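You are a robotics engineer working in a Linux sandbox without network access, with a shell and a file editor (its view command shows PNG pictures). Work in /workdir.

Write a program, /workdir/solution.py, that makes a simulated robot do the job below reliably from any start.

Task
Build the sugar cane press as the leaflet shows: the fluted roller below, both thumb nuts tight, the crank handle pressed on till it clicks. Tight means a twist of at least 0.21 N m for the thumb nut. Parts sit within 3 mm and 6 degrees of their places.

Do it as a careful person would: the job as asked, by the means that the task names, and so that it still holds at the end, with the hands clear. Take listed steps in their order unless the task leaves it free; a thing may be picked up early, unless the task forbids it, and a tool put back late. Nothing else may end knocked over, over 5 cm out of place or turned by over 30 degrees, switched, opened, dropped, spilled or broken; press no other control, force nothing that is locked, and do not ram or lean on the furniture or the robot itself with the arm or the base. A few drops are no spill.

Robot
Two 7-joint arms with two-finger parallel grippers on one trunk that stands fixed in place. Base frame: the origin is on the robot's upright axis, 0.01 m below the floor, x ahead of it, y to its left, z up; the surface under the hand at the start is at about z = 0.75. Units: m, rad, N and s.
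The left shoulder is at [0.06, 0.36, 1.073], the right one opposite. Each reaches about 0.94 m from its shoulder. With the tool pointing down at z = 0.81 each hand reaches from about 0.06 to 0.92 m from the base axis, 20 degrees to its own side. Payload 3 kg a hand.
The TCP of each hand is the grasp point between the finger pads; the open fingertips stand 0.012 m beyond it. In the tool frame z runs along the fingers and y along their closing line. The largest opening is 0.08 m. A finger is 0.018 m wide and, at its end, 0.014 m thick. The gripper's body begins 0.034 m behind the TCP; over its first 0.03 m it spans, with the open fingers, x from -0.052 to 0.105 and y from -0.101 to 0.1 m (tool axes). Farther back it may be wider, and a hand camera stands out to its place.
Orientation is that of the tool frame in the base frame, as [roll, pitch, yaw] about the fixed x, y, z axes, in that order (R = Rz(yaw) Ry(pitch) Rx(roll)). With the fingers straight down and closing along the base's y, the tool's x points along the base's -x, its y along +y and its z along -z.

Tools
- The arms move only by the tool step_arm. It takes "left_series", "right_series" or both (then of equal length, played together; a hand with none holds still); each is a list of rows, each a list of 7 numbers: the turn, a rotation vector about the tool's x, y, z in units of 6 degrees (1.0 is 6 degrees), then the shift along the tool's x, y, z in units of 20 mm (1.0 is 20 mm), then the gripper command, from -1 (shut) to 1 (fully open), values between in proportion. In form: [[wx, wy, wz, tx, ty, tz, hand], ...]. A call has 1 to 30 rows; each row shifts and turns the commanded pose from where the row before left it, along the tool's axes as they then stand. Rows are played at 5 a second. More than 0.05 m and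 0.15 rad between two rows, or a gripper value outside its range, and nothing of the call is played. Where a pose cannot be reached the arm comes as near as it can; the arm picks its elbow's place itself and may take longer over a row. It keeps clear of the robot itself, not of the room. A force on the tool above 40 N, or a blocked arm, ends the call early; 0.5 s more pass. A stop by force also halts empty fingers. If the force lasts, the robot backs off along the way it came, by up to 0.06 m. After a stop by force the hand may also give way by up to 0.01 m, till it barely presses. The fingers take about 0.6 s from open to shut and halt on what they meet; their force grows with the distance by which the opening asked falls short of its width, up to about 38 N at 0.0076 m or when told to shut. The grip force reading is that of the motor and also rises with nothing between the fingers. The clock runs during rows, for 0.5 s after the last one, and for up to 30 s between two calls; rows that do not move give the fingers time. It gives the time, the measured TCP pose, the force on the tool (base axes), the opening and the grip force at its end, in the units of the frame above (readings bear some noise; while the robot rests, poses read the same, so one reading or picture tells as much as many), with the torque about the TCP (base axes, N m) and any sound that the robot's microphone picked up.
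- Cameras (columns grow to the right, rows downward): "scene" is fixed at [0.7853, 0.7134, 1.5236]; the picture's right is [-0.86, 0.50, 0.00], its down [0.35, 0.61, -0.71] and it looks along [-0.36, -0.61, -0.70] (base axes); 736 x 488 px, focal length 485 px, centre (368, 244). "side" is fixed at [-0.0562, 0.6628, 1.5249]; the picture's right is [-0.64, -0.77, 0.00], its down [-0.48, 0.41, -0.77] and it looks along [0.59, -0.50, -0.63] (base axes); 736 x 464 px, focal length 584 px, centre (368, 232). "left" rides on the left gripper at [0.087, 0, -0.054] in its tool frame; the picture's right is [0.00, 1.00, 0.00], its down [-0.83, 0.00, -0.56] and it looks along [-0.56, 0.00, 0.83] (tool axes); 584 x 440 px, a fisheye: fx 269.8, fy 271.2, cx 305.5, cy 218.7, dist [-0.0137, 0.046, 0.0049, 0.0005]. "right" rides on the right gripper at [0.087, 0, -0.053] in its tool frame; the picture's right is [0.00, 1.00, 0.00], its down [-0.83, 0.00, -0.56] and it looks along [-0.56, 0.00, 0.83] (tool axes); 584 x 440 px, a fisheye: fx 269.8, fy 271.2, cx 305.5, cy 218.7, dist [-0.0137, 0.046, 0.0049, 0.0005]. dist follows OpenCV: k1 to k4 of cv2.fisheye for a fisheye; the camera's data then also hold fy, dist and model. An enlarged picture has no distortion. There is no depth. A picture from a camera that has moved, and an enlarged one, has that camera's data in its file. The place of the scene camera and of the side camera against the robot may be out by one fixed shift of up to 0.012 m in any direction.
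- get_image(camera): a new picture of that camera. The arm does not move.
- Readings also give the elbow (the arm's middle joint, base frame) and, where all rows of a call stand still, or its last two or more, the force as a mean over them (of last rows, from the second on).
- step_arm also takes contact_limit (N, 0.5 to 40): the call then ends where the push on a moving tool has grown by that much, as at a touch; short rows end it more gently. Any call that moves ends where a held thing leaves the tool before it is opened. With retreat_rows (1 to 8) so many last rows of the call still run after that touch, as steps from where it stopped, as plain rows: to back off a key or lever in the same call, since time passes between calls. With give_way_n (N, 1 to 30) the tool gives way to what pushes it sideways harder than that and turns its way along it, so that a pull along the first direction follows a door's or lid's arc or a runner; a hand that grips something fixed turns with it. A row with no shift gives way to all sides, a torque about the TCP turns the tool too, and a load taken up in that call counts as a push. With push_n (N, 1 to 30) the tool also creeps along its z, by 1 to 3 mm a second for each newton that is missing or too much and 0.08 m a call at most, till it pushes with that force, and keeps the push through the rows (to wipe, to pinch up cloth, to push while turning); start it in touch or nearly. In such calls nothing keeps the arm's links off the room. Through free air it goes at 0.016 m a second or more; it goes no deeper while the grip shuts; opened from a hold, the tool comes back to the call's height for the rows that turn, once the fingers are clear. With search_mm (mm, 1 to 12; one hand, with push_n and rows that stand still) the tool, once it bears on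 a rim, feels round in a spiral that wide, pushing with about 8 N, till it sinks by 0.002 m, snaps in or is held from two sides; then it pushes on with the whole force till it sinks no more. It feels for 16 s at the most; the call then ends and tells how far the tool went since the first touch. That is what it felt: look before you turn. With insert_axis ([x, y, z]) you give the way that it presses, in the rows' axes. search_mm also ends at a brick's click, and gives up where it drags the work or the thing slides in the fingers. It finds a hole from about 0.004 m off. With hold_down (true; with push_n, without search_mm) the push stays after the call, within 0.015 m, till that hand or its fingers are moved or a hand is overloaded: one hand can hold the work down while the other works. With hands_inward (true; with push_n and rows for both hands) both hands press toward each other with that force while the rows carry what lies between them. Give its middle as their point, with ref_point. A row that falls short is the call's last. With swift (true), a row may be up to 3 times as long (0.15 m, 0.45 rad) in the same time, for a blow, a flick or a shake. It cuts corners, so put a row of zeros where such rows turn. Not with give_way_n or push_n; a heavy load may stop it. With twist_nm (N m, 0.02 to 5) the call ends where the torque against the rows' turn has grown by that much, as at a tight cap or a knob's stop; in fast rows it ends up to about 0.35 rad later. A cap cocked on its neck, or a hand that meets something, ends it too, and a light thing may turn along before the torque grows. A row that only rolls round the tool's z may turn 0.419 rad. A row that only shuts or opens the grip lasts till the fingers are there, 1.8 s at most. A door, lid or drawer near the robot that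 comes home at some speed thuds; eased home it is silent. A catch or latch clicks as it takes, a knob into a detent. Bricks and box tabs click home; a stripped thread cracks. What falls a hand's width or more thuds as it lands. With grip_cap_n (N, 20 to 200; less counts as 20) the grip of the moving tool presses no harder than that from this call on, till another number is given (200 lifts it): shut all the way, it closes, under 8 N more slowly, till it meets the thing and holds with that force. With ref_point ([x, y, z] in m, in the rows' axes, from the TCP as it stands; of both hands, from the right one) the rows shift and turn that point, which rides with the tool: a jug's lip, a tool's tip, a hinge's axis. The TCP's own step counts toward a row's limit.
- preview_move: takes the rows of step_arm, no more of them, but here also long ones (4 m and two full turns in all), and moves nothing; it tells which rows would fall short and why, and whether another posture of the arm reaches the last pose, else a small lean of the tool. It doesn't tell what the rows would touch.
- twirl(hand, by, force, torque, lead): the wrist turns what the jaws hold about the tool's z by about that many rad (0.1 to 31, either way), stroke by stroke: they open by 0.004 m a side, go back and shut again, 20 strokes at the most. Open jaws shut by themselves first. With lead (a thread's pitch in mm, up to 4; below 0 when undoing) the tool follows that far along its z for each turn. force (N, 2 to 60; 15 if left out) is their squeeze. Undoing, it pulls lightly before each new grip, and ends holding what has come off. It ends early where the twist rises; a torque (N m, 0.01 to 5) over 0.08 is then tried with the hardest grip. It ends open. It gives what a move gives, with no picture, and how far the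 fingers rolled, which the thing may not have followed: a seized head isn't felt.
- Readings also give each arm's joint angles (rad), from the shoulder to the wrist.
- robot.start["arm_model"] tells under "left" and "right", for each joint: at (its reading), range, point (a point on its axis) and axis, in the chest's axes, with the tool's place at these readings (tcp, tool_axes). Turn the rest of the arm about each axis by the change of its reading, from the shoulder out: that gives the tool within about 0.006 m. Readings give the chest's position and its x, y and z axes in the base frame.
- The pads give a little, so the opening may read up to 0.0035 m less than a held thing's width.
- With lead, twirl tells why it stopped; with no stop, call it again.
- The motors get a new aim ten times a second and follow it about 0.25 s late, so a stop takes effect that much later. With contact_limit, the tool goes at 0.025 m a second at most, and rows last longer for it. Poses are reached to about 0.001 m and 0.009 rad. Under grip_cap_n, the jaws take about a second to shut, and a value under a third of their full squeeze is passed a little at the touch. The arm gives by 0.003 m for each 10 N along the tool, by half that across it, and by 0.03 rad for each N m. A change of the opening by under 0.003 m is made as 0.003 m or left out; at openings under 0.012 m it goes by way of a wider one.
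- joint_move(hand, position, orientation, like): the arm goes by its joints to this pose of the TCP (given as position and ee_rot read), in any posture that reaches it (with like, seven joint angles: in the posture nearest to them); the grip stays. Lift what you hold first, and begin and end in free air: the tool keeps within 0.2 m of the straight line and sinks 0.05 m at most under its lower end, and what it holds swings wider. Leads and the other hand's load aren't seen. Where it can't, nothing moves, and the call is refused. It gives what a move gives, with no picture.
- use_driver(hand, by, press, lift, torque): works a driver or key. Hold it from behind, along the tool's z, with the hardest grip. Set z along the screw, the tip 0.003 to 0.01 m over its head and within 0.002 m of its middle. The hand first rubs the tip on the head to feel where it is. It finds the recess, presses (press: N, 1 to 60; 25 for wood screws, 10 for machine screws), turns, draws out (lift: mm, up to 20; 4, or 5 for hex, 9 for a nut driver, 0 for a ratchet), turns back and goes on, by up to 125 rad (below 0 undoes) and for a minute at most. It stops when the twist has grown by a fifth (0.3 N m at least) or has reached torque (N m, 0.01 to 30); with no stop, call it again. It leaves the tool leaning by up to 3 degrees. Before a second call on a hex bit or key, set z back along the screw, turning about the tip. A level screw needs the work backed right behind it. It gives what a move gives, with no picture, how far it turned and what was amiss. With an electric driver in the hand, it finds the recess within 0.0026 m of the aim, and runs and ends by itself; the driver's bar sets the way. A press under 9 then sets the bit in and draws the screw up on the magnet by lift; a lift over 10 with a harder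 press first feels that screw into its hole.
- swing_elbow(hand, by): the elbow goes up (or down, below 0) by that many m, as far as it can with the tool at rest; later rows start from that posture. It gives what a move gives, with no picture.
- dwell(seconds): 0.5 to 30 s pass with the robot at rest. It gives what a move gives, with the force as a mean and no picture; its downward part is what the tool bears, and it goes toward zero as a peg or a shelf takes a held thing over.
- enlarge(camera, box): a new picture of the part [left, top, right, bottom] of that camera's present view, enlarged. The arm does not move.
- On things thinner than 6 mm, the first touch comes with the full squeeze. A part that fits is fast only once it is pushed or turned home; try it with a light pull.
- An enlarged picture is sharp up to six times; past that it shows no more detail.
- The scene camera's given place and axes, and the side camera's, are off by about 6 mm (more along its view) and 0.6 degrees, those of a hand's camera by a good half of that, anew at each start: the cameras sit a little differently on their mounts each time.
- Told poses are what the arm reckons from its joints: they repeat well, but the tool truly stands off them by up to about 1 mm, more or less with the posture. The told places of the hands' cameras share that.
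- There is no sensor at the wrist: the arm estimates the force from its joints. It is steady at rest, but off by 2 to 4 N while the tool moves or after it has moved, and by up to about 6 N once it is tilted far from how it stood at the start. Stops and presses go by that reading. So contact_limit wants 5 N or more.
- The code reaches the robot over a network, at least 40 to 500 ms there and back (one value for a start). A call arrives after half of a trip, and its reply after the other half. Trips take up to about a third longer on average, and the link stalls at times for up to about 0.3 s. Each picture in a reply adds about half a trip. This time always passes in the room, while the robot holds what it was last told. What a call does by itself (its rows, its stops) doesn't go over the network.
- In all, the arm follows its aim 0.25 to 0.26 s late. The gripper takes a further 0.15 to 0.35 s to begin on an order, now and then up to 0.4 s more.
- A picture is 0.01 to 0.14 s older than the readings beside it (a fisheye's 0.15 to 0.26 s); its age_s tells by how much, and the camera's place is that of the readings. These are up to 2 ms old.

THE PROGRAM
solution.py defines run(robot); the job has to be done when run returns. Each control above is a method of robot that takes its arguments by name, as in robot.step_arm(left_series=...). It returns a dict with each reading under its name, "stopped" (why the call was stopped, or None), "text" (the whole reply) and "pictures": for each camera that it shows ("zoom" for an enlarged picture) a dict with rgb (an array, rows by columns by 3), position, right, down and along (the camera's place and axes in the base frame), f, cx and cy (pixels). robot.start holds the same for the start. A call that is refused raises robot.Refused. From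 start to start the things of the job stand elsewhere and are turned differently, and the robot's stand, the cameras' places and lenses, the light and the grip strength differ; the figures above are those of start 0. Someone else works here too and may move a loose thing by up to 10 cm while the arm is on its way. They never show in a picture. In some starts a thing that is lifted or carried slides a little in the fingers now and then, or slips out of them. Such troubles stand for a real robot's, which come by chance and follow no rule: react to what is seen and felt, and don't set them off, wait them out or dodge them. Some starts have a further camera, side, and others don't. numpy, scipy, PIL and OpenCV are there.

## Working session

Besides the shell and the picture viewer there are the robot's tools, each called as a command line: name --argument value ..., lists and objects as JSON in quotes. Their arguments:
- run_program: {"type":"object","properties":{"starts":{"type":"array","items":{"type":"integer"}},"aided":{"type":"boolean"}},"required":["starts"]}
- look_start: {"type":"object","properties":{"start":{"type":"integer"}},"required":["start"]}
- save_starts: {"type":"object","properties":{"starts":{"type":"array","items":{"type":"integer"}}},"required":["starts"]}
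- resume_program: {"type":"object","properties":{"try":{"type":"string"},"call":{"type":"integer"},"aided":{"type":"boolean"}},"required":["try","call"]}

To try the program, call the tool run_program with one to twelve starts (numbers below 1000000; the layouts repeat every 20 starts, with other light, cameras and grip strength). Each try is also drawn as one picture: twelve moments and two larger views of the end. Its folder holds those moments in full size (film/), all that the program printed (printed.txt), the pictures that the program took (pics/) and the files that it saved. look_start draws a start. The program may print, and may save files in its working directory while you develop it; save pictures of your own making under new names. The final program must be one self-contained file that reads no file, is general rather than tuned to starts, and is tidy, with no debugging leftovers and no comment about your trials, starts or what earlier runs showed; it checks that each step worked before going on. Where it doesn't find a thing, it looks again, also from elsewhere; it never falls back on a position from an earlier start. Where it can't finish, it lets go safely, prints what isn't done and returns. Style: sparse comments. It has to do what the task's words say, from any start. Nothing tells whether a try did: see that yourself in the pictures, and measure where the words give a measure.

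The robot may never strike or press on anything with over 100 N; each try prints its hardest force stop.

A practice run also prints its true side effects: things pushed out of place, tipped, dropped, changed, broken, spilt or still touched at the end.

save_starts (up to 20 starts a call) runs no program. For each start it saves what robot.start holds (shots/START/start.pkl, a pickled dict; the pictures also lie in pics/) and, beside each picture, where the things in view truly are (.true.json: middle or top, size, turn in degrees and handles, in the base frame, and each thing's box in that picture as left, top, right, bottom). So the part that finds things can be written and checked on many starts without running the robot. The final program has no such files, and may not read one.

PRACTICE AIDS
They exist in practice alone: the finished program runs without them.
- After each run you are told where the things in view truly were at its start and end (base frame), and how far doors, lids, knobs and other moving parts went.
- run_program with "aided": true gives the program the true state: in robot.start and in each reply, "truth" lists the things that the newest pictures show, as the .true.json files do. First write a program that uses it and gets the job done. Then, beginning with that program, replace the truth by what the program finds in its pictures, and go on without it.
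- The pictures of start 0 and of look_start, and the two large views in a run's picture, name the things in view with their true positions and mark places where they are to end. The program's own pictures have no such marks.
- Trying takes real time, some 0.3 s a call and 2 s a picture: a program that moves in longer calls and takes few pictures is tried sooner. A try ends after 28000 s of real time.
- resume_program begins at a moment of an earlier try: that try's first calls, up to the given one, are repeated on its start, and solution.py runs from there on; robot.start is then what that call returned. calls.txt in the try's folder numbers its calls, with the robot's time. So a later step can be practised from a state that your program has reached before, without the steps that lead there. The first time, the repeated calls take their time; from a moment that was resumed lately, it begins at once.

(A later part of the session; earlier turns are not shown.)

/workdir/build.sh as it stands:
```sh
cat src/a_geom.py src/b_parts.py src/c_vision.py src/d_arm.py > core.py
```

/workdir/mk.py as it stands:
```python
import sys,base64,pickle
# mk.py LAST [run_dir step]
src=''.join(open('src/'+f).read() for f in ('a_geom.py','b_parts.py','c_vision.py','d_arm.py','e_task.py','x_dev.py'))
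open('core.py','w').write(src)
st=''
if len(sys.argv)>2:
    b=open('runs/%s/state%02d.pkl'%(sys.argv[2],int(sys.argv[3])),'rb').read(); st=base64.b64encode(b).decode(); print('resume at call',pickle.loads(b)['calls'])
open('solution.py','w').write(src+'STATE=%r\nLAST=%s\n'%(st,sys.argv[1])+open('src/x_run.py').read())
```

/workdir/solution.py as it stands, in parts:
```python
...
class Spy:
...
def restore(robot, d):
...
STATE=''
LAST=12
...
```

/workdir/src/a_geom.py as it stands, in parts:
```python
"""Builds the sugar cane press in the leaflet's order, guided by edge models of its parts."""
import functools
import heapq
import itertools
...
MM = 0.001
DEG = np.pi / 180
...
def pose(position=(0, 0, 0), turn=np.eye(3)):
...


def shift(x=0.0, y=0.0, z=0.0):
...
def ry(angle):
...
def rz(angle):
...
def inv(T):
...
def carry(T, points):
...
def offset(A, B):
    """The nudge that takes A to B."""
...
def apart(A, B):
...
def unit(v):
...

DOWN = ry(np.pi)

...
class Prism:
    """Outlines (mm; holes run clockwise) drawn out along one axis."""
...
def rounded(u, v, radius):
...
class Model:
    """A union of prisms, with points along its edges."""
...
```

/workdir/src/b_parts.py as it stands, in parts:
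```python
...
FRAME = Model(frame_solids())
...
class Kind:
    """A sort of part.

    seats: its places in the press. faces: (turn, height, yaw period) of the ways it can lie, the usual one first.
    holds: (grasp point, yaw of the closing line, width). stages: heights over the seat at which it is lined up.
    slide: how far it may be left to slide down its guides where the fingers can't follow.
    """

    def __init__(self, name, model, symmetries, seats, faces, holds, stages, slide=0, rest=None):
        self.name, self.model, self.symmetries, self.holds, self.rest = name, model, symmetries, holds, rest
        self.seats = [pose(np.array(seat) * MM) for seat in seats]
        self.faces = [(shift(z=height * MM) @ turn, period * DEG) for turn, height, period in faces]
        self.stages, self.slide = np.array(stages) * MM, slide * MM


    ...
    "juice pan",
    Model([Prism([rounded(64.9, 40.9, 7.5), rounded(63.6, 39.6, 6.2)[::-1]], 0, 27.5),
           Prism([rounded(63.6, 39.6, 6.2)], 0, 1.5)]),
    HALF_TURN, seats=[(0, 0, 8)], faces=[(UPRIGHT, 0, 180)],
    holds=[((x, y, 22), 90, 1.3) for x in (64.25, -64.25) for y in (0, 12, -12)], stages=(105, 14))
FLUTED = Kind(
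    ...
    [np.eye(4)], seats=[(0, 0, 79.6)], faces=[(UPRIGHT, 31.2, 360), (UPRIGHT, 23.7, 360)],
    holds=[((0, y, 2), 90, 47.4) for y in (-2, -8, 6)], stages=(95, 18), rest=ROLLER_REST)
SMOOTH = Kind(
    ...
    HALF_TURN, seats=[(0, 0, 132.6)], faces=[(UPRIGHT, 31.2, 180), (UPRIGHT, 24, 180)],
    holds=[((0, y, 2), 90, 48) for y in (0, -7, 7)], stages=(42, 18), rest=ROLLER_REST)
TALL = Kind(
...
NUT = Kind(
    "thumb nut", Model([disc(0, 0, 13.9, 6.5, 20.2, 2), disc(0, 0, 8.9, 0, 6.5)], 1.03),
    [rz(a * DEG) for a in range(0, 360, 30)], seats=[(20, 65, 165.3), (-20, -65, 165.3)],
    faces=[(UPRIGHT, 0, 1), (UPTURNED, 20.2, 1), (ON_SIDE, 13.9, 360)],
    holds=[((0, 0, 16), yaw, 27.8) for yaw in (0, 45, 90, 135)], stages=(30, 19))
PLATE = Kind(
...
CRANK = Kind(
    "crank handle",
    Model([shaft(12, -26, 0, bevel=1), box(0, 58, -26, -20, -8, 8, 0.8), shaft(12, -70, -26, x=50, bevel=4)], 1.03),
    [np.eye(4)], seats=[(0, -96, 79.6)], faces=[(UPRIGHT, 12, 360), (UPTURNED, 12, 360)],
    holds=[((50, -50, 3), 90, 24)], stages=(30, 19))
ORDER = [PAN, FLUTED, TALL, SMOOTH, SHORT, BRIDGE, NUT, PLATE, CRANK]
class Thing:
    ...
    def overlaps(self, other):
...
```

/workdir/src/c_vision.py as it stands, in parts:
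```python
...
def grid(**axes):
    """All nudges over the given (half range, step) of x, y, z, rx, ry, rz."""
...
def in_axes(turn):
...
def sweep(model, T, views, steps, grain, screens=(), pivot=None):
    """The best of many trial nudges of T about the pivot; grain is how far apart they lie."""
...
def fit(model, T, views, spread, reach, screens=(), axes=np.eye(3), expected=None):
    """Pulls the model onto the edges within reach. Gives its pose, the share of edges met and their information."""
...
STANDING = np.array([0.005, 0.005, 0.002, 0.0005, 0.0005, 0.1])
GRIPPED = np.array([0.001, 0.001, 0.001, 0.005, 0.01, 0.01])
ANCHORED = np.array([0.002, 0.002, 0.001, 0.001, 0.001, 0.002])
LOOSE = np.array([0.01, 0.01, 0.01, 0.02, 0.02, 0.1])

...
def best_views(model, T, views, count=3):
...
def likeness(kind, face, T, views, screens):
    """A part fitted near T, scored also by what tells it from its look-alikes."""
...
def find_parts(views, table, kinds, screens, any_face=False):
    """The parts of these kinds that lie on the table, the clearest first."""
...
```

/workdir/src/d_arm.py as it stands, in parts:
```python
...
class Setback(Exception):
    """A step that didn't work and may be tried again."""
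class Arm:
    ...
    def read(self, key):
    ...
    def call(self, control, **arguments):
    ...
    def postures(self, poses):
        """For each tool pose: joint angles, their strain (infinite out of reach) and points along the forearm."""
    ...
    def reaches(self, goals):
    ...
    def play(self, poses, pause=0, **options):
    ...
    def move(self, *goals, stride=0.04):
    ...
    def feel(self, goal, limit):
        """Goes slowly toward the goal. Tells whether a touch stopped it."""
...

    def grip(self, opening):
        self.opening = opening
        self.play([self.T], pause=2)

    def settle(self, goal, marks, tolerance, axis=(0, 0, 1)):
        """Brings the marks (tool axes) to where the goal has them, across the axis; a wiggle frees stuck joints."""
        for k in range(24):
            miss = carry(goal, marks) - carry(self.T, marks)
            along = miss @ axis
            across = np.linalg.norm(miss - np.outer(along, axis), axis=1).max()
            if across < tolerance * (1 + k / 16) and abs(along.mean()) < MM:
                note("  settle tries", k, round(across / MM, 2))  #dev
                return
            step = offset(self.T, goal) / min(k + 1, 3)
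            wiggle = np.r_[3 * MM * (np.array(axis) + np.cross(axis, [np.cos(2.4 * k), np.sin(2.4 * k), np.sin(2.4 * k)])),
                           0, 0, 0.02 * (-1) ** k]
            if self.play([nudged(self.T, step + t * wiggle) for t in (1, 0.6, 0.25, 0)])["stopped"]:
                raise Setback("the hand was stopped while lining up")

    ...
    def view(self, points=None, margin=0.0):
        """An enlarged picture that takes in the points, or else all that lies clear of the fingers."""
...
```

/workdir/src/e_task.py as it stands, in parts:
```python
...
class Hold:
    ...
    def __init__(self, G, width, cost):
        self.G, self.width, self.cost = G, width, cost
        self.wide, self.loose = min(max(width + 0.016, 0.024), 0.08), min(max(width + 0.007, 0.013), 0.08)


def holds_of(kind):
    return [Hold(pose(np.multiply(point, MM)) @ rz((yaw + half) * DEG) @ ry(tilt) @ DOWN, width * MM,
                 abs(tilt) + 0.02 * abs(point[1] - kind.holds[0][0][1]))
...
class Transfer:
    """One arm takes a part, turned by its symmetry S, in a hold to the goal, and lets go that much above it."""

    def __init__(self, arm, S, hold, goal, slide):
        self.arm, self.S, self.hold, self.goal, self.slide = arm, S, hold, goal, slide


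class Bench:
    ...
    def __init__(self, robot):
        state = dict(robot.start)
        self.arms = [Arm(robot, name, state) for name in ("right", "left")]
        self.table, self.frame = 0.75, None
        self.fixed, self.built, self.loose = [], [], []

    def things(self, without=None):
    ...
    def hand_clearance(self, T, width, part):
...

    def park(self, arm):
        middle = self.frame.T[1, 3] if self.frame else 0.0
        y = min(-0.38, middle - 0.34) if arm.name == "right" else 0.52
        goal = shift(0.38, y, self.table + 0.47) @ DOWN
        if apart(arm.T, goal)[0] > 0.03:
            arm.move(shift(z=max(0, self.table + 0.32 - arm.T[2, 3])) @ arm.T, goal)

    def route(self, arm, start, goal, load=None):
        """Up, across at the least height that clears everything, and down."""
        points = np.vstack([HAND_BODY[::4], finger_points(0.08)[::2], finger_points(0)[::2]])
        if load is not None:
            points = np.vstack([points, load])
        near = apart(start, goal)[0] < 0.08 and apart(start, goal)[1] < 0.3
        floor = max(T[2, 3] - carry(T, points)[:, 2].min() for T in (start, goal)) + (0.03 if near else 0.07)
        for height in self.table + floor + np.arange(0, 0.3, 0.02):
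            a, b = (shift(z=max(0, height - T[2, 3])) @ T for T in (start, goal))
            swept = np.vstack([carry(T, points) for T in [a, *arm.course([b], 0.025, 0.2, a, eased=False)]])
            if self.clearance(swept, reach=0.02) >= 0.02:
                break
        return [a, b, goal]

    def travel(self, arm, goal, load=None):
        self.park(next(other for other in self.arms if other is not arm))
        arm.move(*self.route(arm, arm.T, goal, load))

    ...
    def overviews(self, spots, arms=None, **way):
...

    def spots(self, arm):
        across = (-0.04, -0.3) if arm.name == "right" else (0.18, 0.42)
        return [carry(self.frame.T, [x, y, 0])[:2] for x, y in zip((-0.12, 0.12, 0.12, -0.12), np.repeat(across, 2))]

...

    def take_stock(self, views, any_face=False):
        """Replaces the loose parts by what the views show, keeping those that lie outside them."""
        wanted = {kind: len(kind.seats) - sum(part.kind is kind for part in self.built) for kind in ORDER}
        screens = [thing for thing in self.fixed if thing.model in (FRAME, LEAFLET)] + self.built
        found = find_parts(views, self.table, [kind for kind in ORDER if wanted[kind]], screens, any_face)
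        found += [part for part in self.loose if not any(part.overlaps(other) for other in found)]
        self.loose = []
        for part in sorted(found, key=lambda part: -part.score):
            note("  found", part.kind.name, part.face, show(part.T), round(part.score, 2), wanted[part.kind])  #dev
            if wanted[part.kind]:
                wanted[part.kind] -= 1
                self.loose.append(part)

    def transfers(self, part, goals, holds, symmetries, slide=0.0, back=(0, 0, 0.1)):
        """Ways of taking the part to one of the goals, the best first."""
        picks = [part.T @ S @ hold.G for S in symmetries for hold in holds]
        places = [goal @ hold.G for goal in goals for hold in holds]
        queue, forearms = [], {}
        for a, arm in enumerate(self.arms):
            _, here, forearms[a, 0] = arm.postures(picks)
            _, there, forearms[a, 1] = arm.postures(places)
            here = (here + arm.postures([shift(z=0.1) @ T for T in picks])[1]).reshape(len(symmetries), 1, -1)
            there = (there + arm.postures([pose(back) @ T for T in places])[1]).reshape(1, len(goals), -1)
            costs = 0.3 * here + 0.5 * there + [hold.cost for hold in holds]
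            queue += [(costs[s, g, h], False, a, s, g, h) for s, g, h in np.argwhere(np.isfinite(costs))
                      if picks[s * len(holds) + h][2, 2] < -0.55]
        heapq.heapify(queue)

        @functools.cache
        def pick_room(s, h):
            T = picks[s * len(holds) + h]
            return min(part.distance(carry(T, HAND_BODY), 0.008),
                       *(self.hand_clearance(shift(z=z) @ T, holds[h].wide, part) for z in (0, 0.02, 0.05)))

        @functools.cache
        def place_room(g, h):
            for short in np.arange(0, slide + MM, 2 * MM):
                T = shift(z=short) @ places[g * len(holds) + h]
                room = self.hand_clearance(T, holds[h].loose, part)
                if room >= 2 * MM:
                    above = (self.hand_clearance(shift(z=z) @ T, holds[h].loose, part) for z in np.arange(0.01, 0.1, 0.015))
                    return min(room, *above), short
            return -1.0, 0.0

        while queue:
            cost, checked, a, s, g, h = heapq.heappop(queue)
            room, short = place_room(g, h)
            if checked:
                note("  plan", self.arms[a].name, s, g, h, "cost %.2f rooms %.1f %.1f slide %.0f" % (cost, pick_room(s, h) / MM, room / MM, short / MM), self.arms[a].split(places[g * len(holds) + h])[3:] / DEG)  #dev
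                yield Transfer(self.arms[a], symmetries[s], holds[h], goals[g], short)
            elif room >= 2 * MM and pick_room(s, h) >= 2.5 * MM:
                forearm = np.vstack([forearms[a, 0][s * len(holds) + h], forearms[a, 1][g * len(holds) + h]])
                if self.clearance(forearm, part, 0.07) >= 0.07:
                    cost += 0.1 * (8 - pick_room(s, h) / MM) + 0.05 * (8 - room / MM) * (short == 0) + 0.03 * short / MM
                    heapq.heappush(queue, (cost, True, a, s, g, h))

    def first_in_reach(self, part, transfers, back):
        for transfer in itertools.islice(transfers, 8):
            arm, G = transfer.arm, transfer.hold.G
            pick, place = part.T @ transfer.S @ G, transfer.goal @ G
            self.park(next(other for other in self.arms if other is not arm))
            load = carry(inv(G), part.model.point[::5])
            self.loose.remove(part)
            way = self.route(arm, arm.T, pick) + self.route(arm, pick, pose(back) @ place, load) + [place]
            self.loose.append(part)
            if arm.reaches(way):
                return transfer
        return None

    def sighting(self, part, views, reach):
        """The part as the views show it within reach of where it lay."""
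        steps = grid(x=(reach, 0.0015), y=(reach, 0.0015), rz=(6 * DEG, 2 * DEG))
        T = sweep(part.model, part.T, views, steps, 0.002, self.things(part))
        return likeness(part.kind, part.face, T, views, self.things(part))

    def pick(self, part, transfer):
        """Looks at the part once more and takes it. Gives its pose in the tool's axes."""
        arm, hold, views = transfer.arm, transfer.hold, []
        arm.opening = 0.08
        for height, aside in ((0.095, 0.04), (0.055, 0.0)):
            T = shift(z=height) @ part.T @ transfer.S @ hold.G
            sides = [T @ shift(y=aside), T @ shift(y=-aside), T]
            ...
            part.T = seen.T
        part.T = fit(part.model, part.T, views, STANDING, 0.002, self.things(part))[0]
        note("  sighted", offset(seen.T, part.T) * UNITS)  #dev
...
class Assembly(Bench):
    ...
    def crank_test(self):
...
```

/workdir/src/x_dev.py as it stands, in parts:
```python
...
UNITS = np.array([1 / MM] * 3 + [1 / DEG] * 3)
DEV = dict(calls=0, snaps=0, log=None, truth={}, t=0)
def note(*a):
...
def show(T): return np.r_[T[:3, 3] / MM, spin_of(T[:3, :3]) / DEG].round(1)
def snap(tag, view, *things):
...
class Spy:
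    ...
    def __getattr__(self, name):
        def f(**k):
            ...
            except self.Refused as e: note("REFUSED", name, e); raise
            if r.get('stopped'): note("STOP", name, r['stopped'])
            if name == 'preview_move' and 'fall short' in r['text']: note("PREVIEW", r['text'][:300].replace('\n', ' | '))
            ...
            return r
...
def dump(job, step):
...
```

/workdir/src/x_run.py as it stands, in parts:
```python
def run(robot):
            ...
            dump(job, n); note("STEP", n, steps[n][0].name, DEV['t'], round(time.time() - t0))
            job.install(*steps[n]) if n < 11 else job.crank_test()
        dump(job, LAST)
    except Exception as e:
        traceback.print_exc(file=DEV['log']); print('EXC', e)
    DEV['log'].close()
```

View /workdir/pics/a.png

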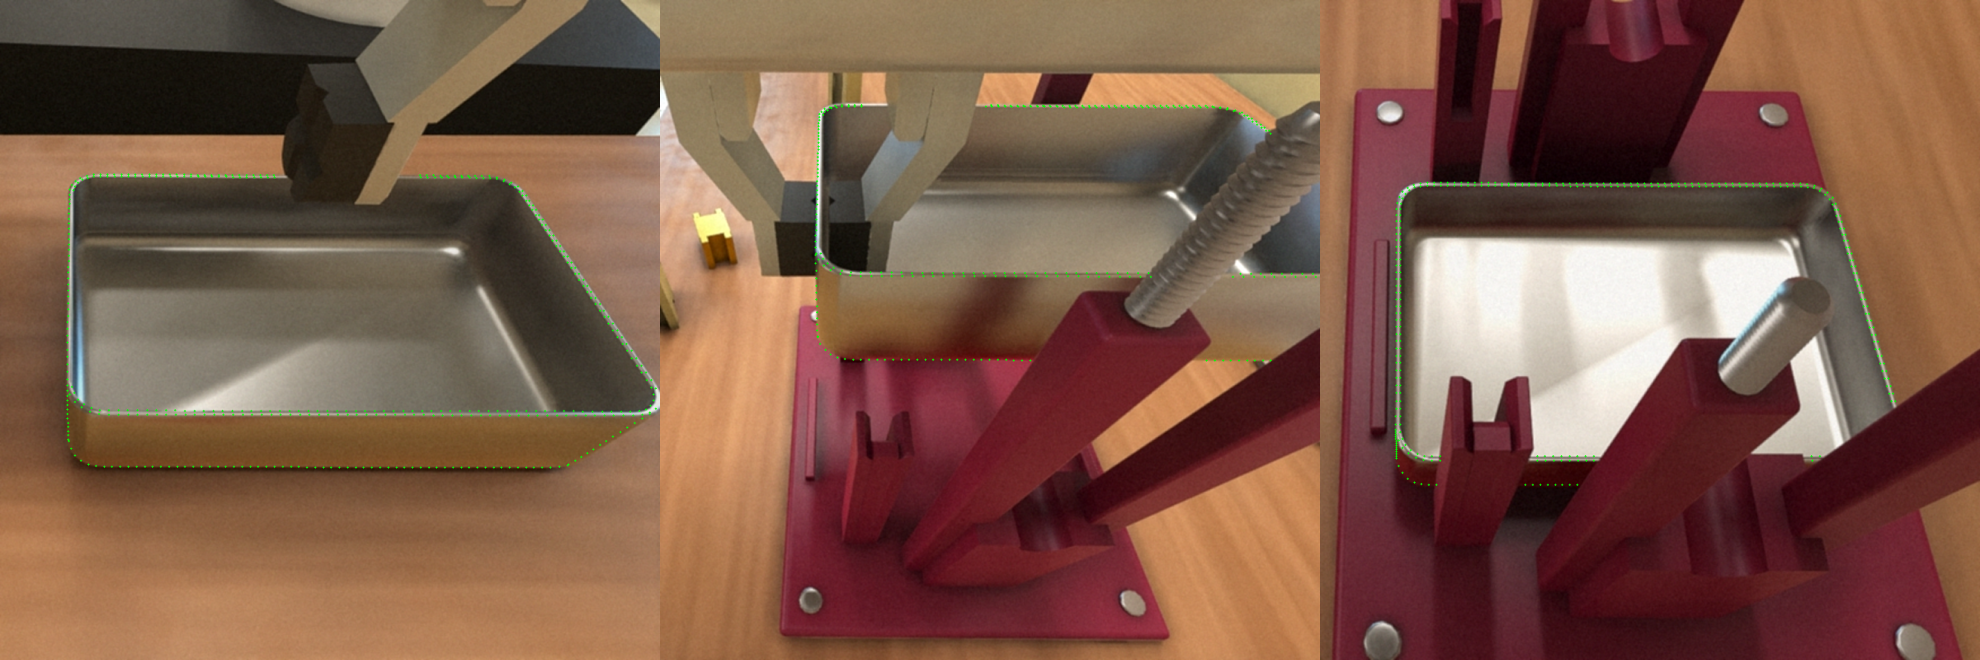

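```bash
cd /workdir && python3 - <<'E'
s=open('src/b_parts.py').read()
s=s.replace('''Model([Prism([rounded(64.9, 40.9, 7.5), rounded(63.6, 39.6, 6.2)[::-1]], 0, 27.5),
           Prism([rounded(63.6, 39.6, 6.2)], 0, 1.5)]),''','''Model([Prism([rounded(64.8, 40.6, 8), rounded(63.8, 39.6, 7)[::-1]], 3, 27.7),
           Prism([rounded(64.8, 40.6, 8)], 0, 3, bevel=3)]),''')
s=s.replace("((x, y, 22), 90, 1.3) for x in (64.25, -64.25)","((x, y, 22), 90, 3) for x in (63.6, -63.6)")
s=s.replace('''    slide: how far it may be left to slide down its guides where the fingers can't follow.
''','''    play: how nearly it has to be lined up. short: how far from its seat it may be let go, to slide or be turned home.
''')
s=s.replace("holds, stages, slide=0, rest=None):","holds, stages, play=0.35, short=0, rest=None):")
s=s.replace("self.stages, self.slide = np.array(stages) * MM, slide * MM","self.stages, self.play, self.short = np.array(stages) * MM, play * MM, short * MM")
s=s.replace("slide=","short=").replace("stages=(105, 14)","stages=(105, 14), play=0.6").replace("stages=(95, 18)","stages=(95, 18), play=0.7").replace("stages=(42, 18)","stages=(42, 18), play=0.7")
s=s.replace("135)], stages=(30, 19))","135)], stages=(30, 19), short=7)")
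open('src/b_parts.py','w').write(s)

s=open('src/e_task.py').read()
a=s.index('    def take_stock'); b=s.index('    def transfers')
s=s[:a]+'''    def screens(self, without=None):
        return [thing for thing in [self.frame, *self.built, *self.loose] if thing is not without]

    def take_stock(self, views, any_face=False):
        """Replaces the loose parts by what the views show, keeping those that lie outside them."""
        wanted = {kind: len(kind.seats) - sum(part.kind is kind for part in self.built) for kind in ORDER}
        found = find_parts(views, self.table, [kind for kind in ORDER if wanted[kind]], [self.frame, *self.built], any_face)
        for part in found:
            part.score -= 0.08 * sum(part.kind is other.kind and part.overlaps(other) for other in self.missed)
        for part in self.loose:
            if not any(part.overlaps(other) and other.score > part.score - 0.15 for other in found):
                part.score = min(part.score, 0.55) if best_views(part.model, part.T, views) else part.score
                found = [other for other in found if not part.overlaps(other)] + [part]
        self.loose = []
        for part in sorted(found, key=lambda part: -part.score):
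            note("  found", part.kind.name, part.face, show(part.T), round(part.score, 2), wanted[part.kind])  #dev
            if wanted[part.kind] and part.score > 0.45:
                wanted[part.kind] -= 1
                self.loose.append(part)
                if part.kind.rest and part.face == 0:
                    self.fixed.append(Thing(part.kind.rest, part.T))

    def search(self, kind, near):
        """Looks for a part where it was last, then all over the table, then from other sides."""
        for stage in range(3):
            if stage == 0:
                views = [view for slant in (0, 24) for view in self.overviews([near[:2]], slant=slant, turn=slant)]
            else:
                views = [view for arm in self.arms for view in
                         self.overviews(self.spots(arm, 1 + 0.3 * (stage - 1)), [arm], slant=16 * (stage - 1))]
            if views:
                self.take_stock(views, any_face=True)
            if sum(part.kind is kind and part.score > 0.55 for part in self.loose + self.built) == len(kind.seats):
                return

'''+s[b:]
s=s.replace("def spots(self, arm):","def spots(self, arm, spread=1.0):").replace("carry(self.frame.T, [x, y, 0])[:2] for","carry(self.frame.T, [x * spread, y * spread, 0])[:2] for")
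s=s.replace("self.fixed, self.built, self.loose = [], [], []","self.fixed, self.built, self.loose, self.missed = [], [], [], []")
s=s.replace('''0.002, self.things(part))
        return likeness(part.kind, part.face, T, views, self.things(part))''','''0.002, self.screens(part))
        return likeness(part.kind, part.face, T, views, self.screens(part))''').replace("STANDING, 0.002, self.things(part)","STANDING, 0.002, self.screens(part)")
s=s.replace('''    """One arm takes a part, turned by its symmetry S, in a hold to the goal, and lets go that much above it."""

    def __init__(self, arm, S, hold, goal, slide):
        self.arm, self.S, self.hold, self.goal, self.slide = arm, S, hold, goal, slide
''','''    """An arm takes a part, turned by its symmetry S, to the goal; held is the part's pose in the tool's axes."""

    def __init__(self, arm, part, S, hold, goal):
        self.arm, self.part, self.S, self.hold, self.goal, self.held = arm, part, S, hold, goal, inv(hold.G)

    @property
    def load(self):
        return carry(self.held, self.part.model.point[::5])

    @property
    def T(self):
        return self.arm.T @ self.held
''')
s=s.replace("yield Transfer(self.arms[a], symmetries[s], holds[h], goals[g], short)","yield Transfer(self.arms[a], part, symmetries[s], holds[h], goals[g])")
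a=s.index('        @functools.cache\n        def place_room'); b=s.index('        while queue:')
s=s[:a]+'''        @functools.cache
        def place_room(g, h):
            return self.release_room(places[g * len(holds) + h], holds[h].loose, part, most_short)

'''+s[b:]
s=s.replace("symmetries, slide=0.0, back","symmetries, most_short=0.0, back")
s=s.replace('''    def park(self, arm):''','''    def release_room(self, T, width, part, most_short):
        """The hand's clearance on its way down to T, and how far short of T it has to stop for that."""
        for short in np.arange(0, most_short + MM / 2, MM):
            room = self.hand_clearance(shift(z=short) @ T, width, part)
            if room >= 2 * MM:
                break
        above = (self.hand_clearance(shift(z=short + z) @ T, width, part) for z in np.arange(0.01, 0.1, 0.015))
        return min(room, *above), short

    def park(self, arm):''')
a=s.index('    def first_in_reach'); b=s.index('    def sighting')
s=s[:a]+'''    def first_in_reach(self, transfers, back):
        for transfer in itertools.islice(transfers, 8):
            arm, G = transfer.arm, transfer.hold.G
            pick, place = transfer.part.T @ transfer.S @ G, transfer.goal @ G
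            self.make_way(arm)
            if arm.reaches([*self.route(arm, arm.T, pick), *self.route(arm, pick, pose(back) @ place, transfer.load), place]):
                return transfer
        return None

'''+s[b:]
s=s.replace('''    def route(self''','''    def make_way(self, arm):
        self.park(next(other for other in self.arms if other is not arm))

    def route(self''')
s=s.replace('''        self.park(next(other for other in self.arms if other is not arm))
        arm.move(*self''','''        self.make_way(arm)
        arm.move(*self''').replace('''                self.park(next(other for other in self.arms if other is not arm))
''','''                self.make_way(arm)
''')
s=s[:s.index('    def pick(')]+'''    def lose(self, part):
        self.loose.remove(part)
        self.missed.append(part)
        return Lost(f"the {part.kind.name} isn't where it was seen", part.middle)

    def pick(self, transfer):
        """Looks at the part from two sides and takes it."""
        arm, part, hold, views = transfer.arm, transfer.part, transfer.hold, []
        arm.opening = 0.08
        for height, aside in ((0.095, 0.04), (0.055, 0.0)):
            T = shift(z=height) @ part.T @ transfer.S @ hold.G
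            sides = [T @ shift(y=aside), T @ shift(y=-aside), T]
            cramped = [9 * (self.hand_clearance(side, 0.08, None) < 0.008) for side in sides[:2]]
            self.travel(arm, sides[np.argmin(arm.postures(sides)[1] + [*cramped, 5])])
            views.append(arm.view(part.points(5), 0.015))
            seen = self.sighting(part, views[-1:], 0.009)
            note("  sighted", round(seen.score, 2), offset(part.T, seen.T) * UNITS)  #dev
            snap("pick", views[-1], seen)  #dev
            if seen.score < 0.48:
                raise self.lose(part)
            views = views[-1:] if np.linalg.norm(seen.middle - part.middle) > 2 * MM else views
            part.T = seen.T
        part.T = fit(part.model, part.T, views, STANDING, 0.002, self.screens(part))[0]
        grasp = part.T @ transfer.S @ hold.G
        if self.hand_clearance(grasp, hold.wide, part) < MM:
            raise Setback(f"no room to take the {part.kind.name} this way")
        arm.opening = hold.wide
        arm.move(shift(z=0.04) @ grasp)
        arm.feel(grasp, 9)
        if arm.T[2, 3] - grasp[2, 3] > 3 * MM:
            raise self.lose(part)
        arm.grip(0.0)
        note("  gripped", offset(grasp, arm.T) * UNITS, "width %.1f" % (arm.width / MM), arm.read("finger_force"))  #dev
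        if not hold.fits(arm.width):
            arm.grip(hold.wide)
            raise self.lose(part)
        self.loose.remove(part)
        held = inv(arm.T) @ part.T @ transfer.S
        transfer.held, self.carried = shift(y=-(held @ hold.G)[1, 3]) @ held, transfer

    def see_in_hand(self, transfer, views):
        """Updates the held part's pose in the hand; it may have slid or swung between the pads."""
        arm, model, screens = transfer.arm, transfer.part.model, self.screens()
        axes = arm.T[:3, :3]
        best = fit(model, transfer.T, views, GRIPPED, 0.002, screens, axes)
        steps = grid(x=(0.008, MM), z=(0.008, MM), ry=(14 * DEG, 2 * DEG)) @ in_axes(axes).T
        slid = fit(model, sweep(model, transfer.T, views, steps, 0.0015, screens, arm.T[:3, 3]), views, GRIPPED, 0.002, screens, axes)
        note("  in hand", round(best[1], 2), offset(transfer.held, inv(arm.T) @ best[0]) * UNITS, "SLID" if slid[1] > best[1] + 0.06 else "", round(slid[1], 2), offset(transfer.held, inv(arm.T) @ slid[0]) * UNITS)  #dev
        T, score, _ = slid if slid[1] > best[1] + 0.06 else best
        if score < 0.35:
            for v in views: snap("bad", v, Thing(model, T))  #dev
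            raise Setback(f"the {transfer.part.kind.name} isn't seen in the hand")
        transfer.held = inv(arm.T) @ T

    def let_go(self, arm, opening):
        self.carried = None
        arm.grip(opening)
        arm.move(shift(z=0.05) @ arm.T)

    def put_down(self, transfer, goal):
        arm, part = transfer.arm, transfer.part
        self.travel(arm, shift(z=0.03) @ goal @ inv(transfer.held), transfer.load)
        with contextlib.suppress(Setback):
            self.see_in_hand(transfer, [arm.view(carry(arm.T, transfer.load), 0.02)])
        arm.settle(shift(z=0.03) @ goal @ inv(transfer.held), transfer.held[None, :3, 3], part.kind.play)
        arm.feel(shift(z=-0.036) @ arm.T, 7)
        part.T = transfer.T
        self.loose.append(part)
        self.let_go(arm, transfer.hold.wide)


class Lost(Setback):
    def __init__(self, message, place):
        super().__init__(message)
        self.place = place


class Assembly(Bench):
    def way_out(self, kind):
        return -self.frame.T[:3, 1] if kind is CRANK else UP

    def line_up(self, transfer, seat):
        """Sees the held part and the frame in the same pictures. Gives the seat's pose."""
        arm, points = transfer.arm, carry(transfer.arm.T, transfer.load)
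        views = [arm.view(points, 0.02), arm.view(np.vstack([points, self.frame.points(20)]), 0.01)]
        self.see_in_hand(transfer, views)
        part = Thing(transfer.part.model, transfer.T)
        frame, score, _ = fit(FRAME, arm.frame, views, ANCHORED, 0.003, [part, *self.built])
        note("  frame", round(score, 2), offset(arm.frame @ seat, frame @ seat) * UNITS)  #dev
        for v in views: snap("line", v, part, Thing(FRAME, frame))  #dev
        return (frame if score > 0.4 else arm.frame) @ seat

    def insert(self, transfer, seat):
        """Lines the held part up and feels it into its guides. Gives the seat's pose."""
        arm, kind = transfer.arm, transfer.part.kind
        out, (far, near) = self.way_out(kind), kind.stages
        self.travel(arm, pose(far * out) @ arm.frame @ seat @ inv(transfer.held), transfer.load)
        points = kind.model.point
        marks = [[0, 0, 0], [0, -0.015, 0]] if kind is CRANK else points[points[:, 2] < 2 * MM][::7]
        goal = self.line_up(transfer, seat)
        arm.settle(pose(far * out) @ goal @ inv(transfer.held), carry(transfer.held, marks), 1.2 * MM, out)
        if arm.feel(pose((near - far) * out) @ arm.T, 9):
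            arm.move(pose(0.004 * out) @ arm.T)
        for aside in (0, 0, 0.8 * MM, -0.8 * MM):
            goal = self.line_up(transfer, seat)
            tool = pose(aside * unit(np.cross(arm.T[:3, 1], out))) @ goal @ inv(transfer.held)
            room, short = self.release_room(self.frame.T @ seat @ inv(transfer.held), transfer.hold.loose, None, kind.short)
            if room < 0:
                raise Setback(f"the {kind.name} has shifted too far in the hand")
            arm.settle(pose(near * out) @ tool, carry(transfer.held, marks), kind.play, out)
            note("  settled", show(inv(goal) @ transfer.T), arm.force)  #dev
            end = pose(((short or -3 * MM) - (transfer.T - goal)[:3, 3] @ out) * out) @ arm.T
            for _ in range(3):
                arm.feel(end, 8)
                gap = (transfer.T - goal)[:3, 3] @ out
                note("  lowered", show(inv(goal) @ transfer.T), arm.force, "wanted", round(short / MM))  #dev
                if gap < (kind.short if kind is NUT else short) + 2.5 * MM or gap > near - 9 * MM:
                    break
            if gap < kind.short + 2.5 * MM:
                return goal
            arm.move(pose((near - gap) * out) @ arm.T)
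        raise Setback(f"the {kind.name} doesn't go in")

    def click_on(self, transfer, goal):
        """Presses the crank on till it snaps, then draws it back so that the roller sits midway."""
        arm, out = transfer.arm, self.way_out(CRANK)
        for force in (12, 19, 25, 30):
            reply = arm.play([arm.T] * 12, push_n=force, insert_axis=[*map(float, -out @ arm.T[:3, :3])])
            note("  pushed", force, show(inv(goal) @ transfer.T), arm.force)  #dev
            if clicked(reply):
                arm.feel(pose(-((transfer.T - goal)[:3, 3] @ out) * out) @ arm.T, 40)
                note("  drawn back", show(inv(goal) @ transfer.T), arm.force)  #dev
                return
        raise Setback("the crank handle didn't click")

    def seating(self, arm, part, seat):
        """How far the part sits from its seat, as a nudge in the press's axes, seen from above."""
        arm.opening = 0.08
        arm.move(shift(z=max(0.002, self.table + 0.21 - arm.T[2, 3])) @ arm.T)
        home, screens = arm.frame @ seat, self.screens(part)
        views = [arm.view(carry(home, part.model.point[::5]), 0.025)]
        home = fit(FRAME, arm.frame, views, ANCHORED / 2, 0.003, [Thing(part.model, home), *screens[1:]])[0] @ seat
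        T, score, _ = fit(part.model, home, views, RESTING, 0.003, screens)
        high = sweep(part.model, shift(z=0.018) @ home, views, grid(z=(0.015, MM)), MM, screens)
        high, rival, _ = fit(part.model, high, views, GUIDED, 0.002, screens)
        note("  seated", round(score, 2), show(inv(home) @ T), "high", round(rival, 2), show(inv(home) @ high))  #dev
        T = high if rival > score + 0.05 else T
        snap("seat", views[0], Thing(part.model, T))  #dev
        if max(score, rival) < 0.4:
            raise Lost(f"the {part.kind.name} isn't in its seat", home[:3, 3])
        return offset(home, T), home

    def reach_for(self, poses, width, part=None):
        """Takes the hand that best reaches one of the tool poses to 5 cm above it. Gives the arm and the pose."""
        choices = [(strain + 0.3 * np.linalg.norm(offset(arm.T, T)[:3]), arm, T)
                   for arm in self.arms for strain, T in zip(arm.postures(poses)[1], poses) if np.isfinite(strain)]
        for _, arm, T in sorted(choices, key=lambda choice: choice[0]):
            if self.release_room(T, width, part, 0)[0] >= 2 * MM:
                self.make_way(arm)
                T = arm.frame @ inv(self.frame.T) @ T
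                if arm.reaches(self.route(arm, arm.T, T)):
                    arm.opening = width
                    self.travel(arm, shift(z=0.05) @ T)
                    return arm, T
        raise Setback("neither hand reaches the press")

    def tighten(self, nut, seat):
        """Runs the nut down, then turns on with a firm grip till the pads slip, measuring the twist."""
        poses = [self.frame.T @ seat @ shift(z=0.016) @ rz(yaw * DEG) @ DOWN for yaw in range(0, 360, 30)]
        arm, T = self.reach_for(poses, 0.036, nut)
        error, home = self.seating(arm, nut, seat)
        T = pose(home[:3, 3] + (0.0155 + max(error[2], 0)) * UP, T[:3, :3])
        arm.opening = 0.036
        arm.move(shift(z=0.025) @ T)
        arm.settle(shift(z=0.025) @ T, [[0, 0, 0]], 0.3 * MM)
        arm.feel(shift(z=T[2, 3] - arm.T[2, 3]) @ arm.T, 9)
        for _ in range(6):
            reply = arm.call("twirl", hand=arm.name, by=31, force=20, torque=0.3, lead=1.0)
            note("  twirl", reply.get("fingers rolled"), reply.get("strokes"), (arm.T - home)[:3, 3] / MM)  #dev
            if reply["stopped"]:
                break

        def twist(angles):
            readings = []
            for angle in angles:
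                arm.move(centre @ rz(angle * DEG))
                readings.append(arm.read("moment")[2])
            return np.mean(readings)

        centre = pose(T[:3, 3] * (1, 1, 0) + max(arm.T[2, 3], home[2, 3] + 0.0155) * UP, T[:3, :3])
        for _ in range(3):
            free = twist(range(-90, -50, 5))
            arm.grip(0.0, grip_cap_n=40)
            torque = twist(range(10, 70, 5)) - free
            arm.grip(0.036, grip_cap_n=200)
            note("  torque", round(torque, 2))  #dev
            if torque > 0.27:
                break
        arm.move(shift(z=0.05) @ arm.T)
        if torque < 0.21 or self.seating(arm, nut, seat)[0][2] > 2 * MM:
            raise Setback("the thumb nut isn't tight")

    def hang(self, crank, seat):
        """Brings the crank's handle straight down between the closing fingers."""
        crank.T = self.frame.T @ seat @ ry(90 * DEG)
        poses = [self.frame.T @ seat @ shift(0, -0.055, -0.047) @ rz(90 * DEG) @ ry(-tilt * DEG) @ DOWN for tilt in (22, 30, 38)]
        poses += [self.frame.T @ seat @ shift(0, -0.06, -0.047) @ rz(-90 * DEG) @ ry(tilt * DEG) @ DOWN for tilt in (38, 45)]
        arm, T = self.reach_for(poses, 0.08)
        arm.feel(T, 9)
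        for opening in (0.06, 0.042, 0.025, 0.04):
            arm.grip(opening)
            note("  hang", arm.width, arm.force, offset(T, arm.T) * UNITS)  #dev
        arm.opening = 0.08
        arm.move(arm.T @ shift(z=-0.06))
        views = [arm.view(crank.points(5), 0.025)]
        steps = grid(y=(0.003, MM), ry=(40 * DEG, 2 * DEG)) @ in_axes(self.frame.T[:3, :3]).T
        T = sweep(crank.model, crank.T, views, steps, 0.002, self.screens(crank), crank.T[:3, 3])
        T, score, _ = fit(crank.model, T, views, HINGED, 0.003, self.screens(crank), self.frame.T[:3, :3])
        note("  hung", round(score, 2), offset(crank.T, T) * UNITS)  #dev
        snap("hang", views[0], Thing(crank.model, T))  #dev
        if score < 0.35 or apart(crank.T, T)[1] > 5 * DEG:
            raise Setback("the crank handle doesn't hang straight down")

    def place(self, kind, seat):
        """Takes a loose part of this kind and puts it into the seat."""
        back = kind.stages[0] * self.way_out(kind)
        goals = [self.frame.T @ seat @ ry(roll * DEG) for roll in ((0, 20, -20, 180, 160, 200) if kind is CRANK else (0,))]
        parts = [part for part in self.loose if part.kind is kind]
        if not parts:
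            raise Lost(f"no {kind.name} is in sight", self.frame.middle)
        ways = (self.transfers(part, goals, holds_of(kind), kind.symmetries, kind.short, back) for part in parts)
        transfer = self.first_in_reach(heapq.merge(*ways, key=lambda way: way.cost), back)
        if not transfer:
            raise Setback(f"the {kind.name} can't be taken to its seat")
        self.pick(transfer)
        goal = self.insert(transfer, inv(self.frame.T) @ transfer.goal)
        if kind is CRANK:
            self.click_on(transfer, goal)
        self.let_go(transfer.arm, 0.06 if kind is CRANK else transfer.hold.loose)
        part = Thing(kind.model, transfer.goal, kind, 1.0)
        if kind is not CRANK:
            error, _ = self.seating(transfer.arm, part, seat)
        return part

    def recover(self, kind, setback):
        place = setback.place if isinstance(setback, Lost) else None
        if self.carried and self.carried.hold.fits(self.carried.arm.width):
            self.put_down(self.carried, self.carried.part.T @ self.carried.S)
        elif self.carried:
            place, self.carried = self.carried.arm.T[:3, 3], None
        for arm in self.arms:
            if arm.T[2, 3] < self.table + 0.24:
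                arm.move(shift(z=self.table + 0.25 - arm.T[2, 3]) @ arm.T)
            arm.opening = 0.08
        if place is not None:
            self.search(kind, place)

    def persist(self, kind, step, *arguments):
        for _ in range(7):
            try:
                return step(*arguments)
            except Setback as setback:
                print(f"Trying again: {setback}.")
                note("SETBACK", setback)  #dev
                with contextlib.suppress(Setback):
                    self.recover(kind, setback)
        raise Setback(f"the {kind.name} couldn't be fitted")

    def install(self, kind, seat):
        part = self.persist(kind, self.place, kind, seat)
        self.built.append(part)
        if kind in (NUT, CRANK):
            self.persist(kind, self.tighten if kind is NUT else self.hang, part, seat)


def clicked(reply):
    return any(word in str(reply.get("heard")) for word in ("snap", "click"))
'''
s=s.replace("part, S, hold, goal):","part, S, hold, goal, cost):").replace("goal, inv(hold.G)\n","goal, inv(hold.G)\n        self.cost = cost\n").replace("holds[h], goals[g])","holds[h], goals[g], cost)")
s=s.replace('''0.013), 0.08)
''','''0.013), 0.08)

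    def fits(self, width):
        return max(self.width - 4.5 * MM, 0.8 * MM) < width < self.width + 2 * MM
''').replace("self.table, self.frame = 0.75, None","self.table, self.frame, self.carried = 0.75, None, None")
open('src/e_task.py','w').write(s)

s=open('src/a_geom.py').read()
s=s.replace('import functools\n','import contextlib\nimport functools\n').replace("DOWN = ry(np.pi)","UP = np.array([0, 0, 1.0])\nDOWN = ry(np.pi)")
open('src/a_geom.py','w').write(s)
s=open('src/c_vision.py').read()
s=s.replace('''LOOSE = np''','''RESTING = np.array([0.002, 0.002, 0.00005, 0.002, 0.002, 0.02])
GUIDED = np.array([0.0002, 0.0002, 0.003, 0.005, 0.005, 0.005])
HINGED = np.array([0.001, 0.002, 0.001, 0.002, 0.1, 0.002])
LOOSE = np''')
open('src/c_vision.py','w').write(s)
s=open('src/d_arm.py').read()
s=s.replace('''    def grip(self, opening):
        self.opening = opening
        self.play([self.T], pause=2)''','''    def grip(self, opening, **options):
        self.opening = opening
        self.play([self.T], pause=2, **options)''').replace('''                note("  settle tries", k, round(across / MM, 2))  #dev
''','''                if k > 5: note("  settle tries", k, round(across / MM, 2))  #dev
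''')
open('src/d_arm.py','w').write(s)
s=open('src/x_run.py').read()
s=s.replace(" if n < 11 else job.crank_test()","").replace("        dump(job, LAST)","        dump(job, LAST)\n        for a in job.arms: job.park(a)\n        note('DONE', DEV['t'], round(time.time() - t0))")
open('src/x_run.py','w').write(s)
s=open('src/x_dev.py').read()
s=s.replace("if r.get('stopped'): note","if r.get('stopped') and 'as much as was asked' not in r['stopped']: note")
open('src/x_dev.py','w').write(s)
E
python3 mk.py 12 010_start0 8
```

```text
resume at call 233
```

resume_program --try "010_start0" --call 233

```text
start 0: the program ran to its end; ended at 1199 s after 303 calls; force stops 0; side effects: none; picture: runs/015_start0/film.png
truly, at the start (base frame, m): juice pan middle [0.348, 0.279, 0.764], turned 4.0 degrees; fluted roller middle [0.557, -0.274, 0.781], turned -180.0 degrees; smooth roller middle [0.639, -0.247, 0.781], turned -177.0 degrees; tall block middle [0.331, 0.085, 0.776], turned -156.0 degrees; short block middle [0.356, 0.153, 0.761], turned 25.0 degrees; tall block middle [0.438, 0.405, 0.776], turned 157.0 degrees; short block middle [0.528, 0.49, 0.761], turned 61.0 degrees; top bridge middle [0.559, 0.25, 0.763], turned 171.0 degrees; feed plate middle [0.539, 0.38, 0.806], turned -105.0 degrees; thumb nut middle [0.428, -0.368, 0.76], turned -51.0 degrees; thumb nut middle [0.545, -0.143, 0.76], turned -168.0 degrees; crank handle middle [0.415, -0.225, 0.762], turned 25.0 degrees; cane press leaflet middle [0.826, -0.058, 0.882], turned -84.0 degrees; plate rest middle [0.539, 0.38, 0.762], turned -105.0 degrees; roller rest middle [0.597, -0.252, 0.756], turned -84.0 degrees
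truly, at the end (base frame, m): juice pan middle [0.514, 0.003, 0.772], turned -85.0 degrees; fluted roller middle [0.514, -0.01, 0.829], turned -176.0 degrees; smooth roller middle [0.513, 0.006, 0.882], turned 4.0 degrees; tall block middle [0.508, 0.071, 0.856], turned -86.0 degrees; short block middle [0.508, 0.071, 0.894], turned 95.0 degrees; tall block middle [0.519, -0.059, 0.856], turned -85.0 degrees; short block middle [0.519, -0.059, 0.894], turned -86.0 degrees; top bridge middle [0.514, 0.006, 0.92], turned 94.0 degrees; feed plate middle [0.468, 0.002, 0.856], turned 95.0 degrees; thumb nut middle [0.498, -0.06, 0.925], turned -11.0 degrees; thumb nut middle [0.528, 0.073, 0.925], turned 34.0 degrees; crank handle middle [0.523, -0.122, 0.804], turned 6.0 degrees
Trying again: the thumb nut isn't tight.
```

```bash
cd /workdir; d=$(ls -d runs/* | tail -1); cat $d/log.txt | grep -v -E "sighted|frame|in hand|gripped" | cut -c1-170 | head -70
```

```text
 234 STEP 8 thumb nut 390.4 1
 234   plan right 4 0 7 cost 0.55 rooms 6.1 3.2 slide 0 [ -0.    -0.    -0.   -40.49]
 234   plan right 7 0 4 cost 1.01 rooms 6.1 3.3 slide 0 [ 0.    0.    0.   94.51]
 250   settled [ 0.2  0.2 19.6 -0.   0.   0. ] [ 1.5 -3.2  0. ]
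 251   lowered [-0.1 -0.3  6.3  0.   0.1  0. ] [ 3.3 -2.3  0.3] wanted 0
 255   seated 0.19 [ 0.3 -0.4  0.  -0.  -0.  -0. ] high 0.75 [ 0.  -0.2  6.1  0.1  0.   0. ]
 259   seated 0.17 [ 0.  -0.2  0.   0.   0.   0. ] high 0.7 [ 0.  -0.1  6.2  0.1  0.  -0. ]
 266   twirl 16.93 6 [-0.56 -0.09 18.87]
 267   twirl 15.708 6 [-0.46 -0.49 16.17]
 268 STOP twirl the twist at the wrist rose to the torque asked for
 268   twirl 4.8 4 [-0.36  0.11 15.37]
 290   torque 0.24
 312   torque 0.21
 334   torque 0.1
 335 SETBACK the thumb nut isn't tight
 340   seated 0.73 [ 0.2 -0.3 -0.  -0.   0.   0.1] high 0.29 [-0.  -0.1  2.5  0.  -0.1 -0. ]
 347 STOP twirl the twist at the wrist rose to the torque asked for
 347   twirl 0.017 2 [ 0.24  0.01 15.67]
 369   torque 0.17
 391   torque 0.26
 413   torque 0.43
 416   seated 0.73 [-0.  -0.3 -0.   0.   0.   0. ] high 0.73 [-0.1 -0.1  0.2  0.1  0.  -0. ]
 416 STEP 9 thumb nut 850.0 387
 416   plan right 10 0 0 cost 1.01 rooms 6.1 3.3 slide 0 [ 0.   -0.    0.    4.51]
 434   settled [-0.1  0.2 18.9  0.1 -0.1 -0.2] [-0.5 -2.1 -0.8]
 435   lowered [ 0.2 -0.1  6.5  0.1 -0.1 -0.2] [-0.5 -2.9  1.1] wanted 0
 439   seated 0.22 [ 0.7 -0.1 -0.  -0.  -0.   0. ] high 0.75 [0.  0.  6.2 0.  0.  0. ]
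 443   seated 0.24 [ 0.7 -0.1 -0.  -0.   0.   0. ] high 0.76 [ 0.   0.   6.1 -0.   0.1  0. ]
 449   twirl 16.93 6 [-0.33 -0.21 18.66]
 450   twirl 15.708 6 [-0.53  0.29 15.86]
 451 STOP twirl the twist at the wrist rose to the torque asked for
 451   twirl 4.992 4 [-0.83  0.09 14.86]
 473   torque 0.35
 476   seated 0.71 [ 0.1 -0.1 -0.   0.   0.   0. ] high 0.72 [ 0.1 -0.1  0.   0.1  0.1 -0. ]
 476 STEP 10 feed plate 1093.1 577
 476   plan left 0 0 11 cost 0.75 rooms 8.0 2.0 slide 24 [ -0.    -0.    -0.   -85.49]
 496   settled [ 0.4  0.2 49.1  0.2 -0.1  0.1] [ 0.8 -1.3 -1.4]
 497   lowered [ 0.3  0.4 26.3  0.2 -0.1  0.1] [ 1.8 -0.3 -0.4] wanted 26
 501   seated 0.94 [ 0.6 -0.5  0.  -0.  -0.1  0.1] high 0.96 [0.5 0.  1.1 0.1 0.  0.1]
 501 STEP 11 crank handle 1133.6 620
 501   plan left 0 0 11 cost 0.29 rooms 5.1 8.0 slide 0 [ -0.    -0.    -0.   -85.49]
 519   settled [  0.3 -18.9  -0.3  -0.1  -0.   -0. ] [ 0.9 -1.3 -1. ]
 520   lowered [-0.4  1.2 -0.  -0.1  0.   0.1] [ 1.8 -6.  -0.4] wanted 0
 521   pushed 12 [-0.5  1.6  0.3 -0.2 -0.1  0.2] [  3.64 -11.3   -1.39]
 522 SOUND heard snap
 522   pushed 19 [-0.2  2.9  0.8 -0.5 -0.4  0.2] [  7.06 -17.72  -3.88]
 523   drawn back [-0.2  2.8  0.7 -0.5 -0.2 -0.1] [  3.5 -11.1  -2.7]
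 530   hang 0.0598 [ 0.09 -0.88 -0.54] [-0.4  -0.02  0.22 -0.03  0.19  0.2 ]
 531   hang 0.0419 [-0.09 -1.3  -0.44] [-0.4  -0.12  0.22 -0.03  0.19 -0.32]
 532   hang 0.0248 [ 0.61 -1.72 -0.19] [-0.4  -0.12  0.22 -0.03  0.19  0.2 ]
 533   hang 0.0398 [ 0.52 -1.71 -0.25] [-0.4  -0.12  0.22 -0.03  0.19 -0.32]
 535   hung 0.79 [-1.27  2.8  -0.27  0.12 -0.58 -0.01]
 536 DONE 1198.8 678
```

```bash
cd /workdir && ls runs/015_start0 | grep -v jpg | tr '\n' ' '; python3 mk.py 12 011_start0 11 && cat >> solution.py <<'E'
def run(robot):
    DEV.update(log=open('log.txt', 'w'), calls=0)
    robot = Spy(robot); D = []
    job = restore(robot, pickle.loads(base64.b64decode(STATE)))
    def yaw(X):
        arm.view([X], 0.03)
        return [t['yaw'] for t in DEV['truth'] if t['name'] == 'thumb nut' and np.linalg.norm(X - t['centre']) < 0.03]
    seat = NUT.seats[0]
    for arm, a0 in ((job.arms[0], 1.0), (job.arms[1], -1.0)):
        T = arm.frame @ seat @ shift(z=0.016) @ rz(a0) @ DOWN; X = T[:3, 3]
        arm.opening = 0.036
        job.travel(arm, shift(z=0.04) @ T); arm.settle(shift(z=0.04) @ T, [[0, 0, 0]], 0.3 * MM); arm.feel(shift(z=-0.04) @ arm.T, 8)
        def roll(a): arm.play([arm.T @ rz(a * DEG * t) for t in np.linspace(0, 1, int(abs(a) / 8) + 2)[1:]])
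        roll(70); arm.grip(0); roll(-170); arm.grip(0.036); roll(100); note(yaw(X))
        for tq in (0.06, 0.1, 0.15, 0.21, 0.25, 0.3, 0.4, 0.5, 0.7):
            r = arm.call('twirl', hand=arm.name, by=3, force=20, torque=tq, lead=1)
            note(tq, r['fingers rolled'], r['strokes'], bool(r['stopped']), yaw(X))
        arm.move(shift(z=0.05) @ arm.T)
E
```

```text
calls.txt film film.png log.txt pics printed.txt solution.py state08.pkl state09.pkl state10.pkl state11.pkl state12.pkl resume at call 306
```

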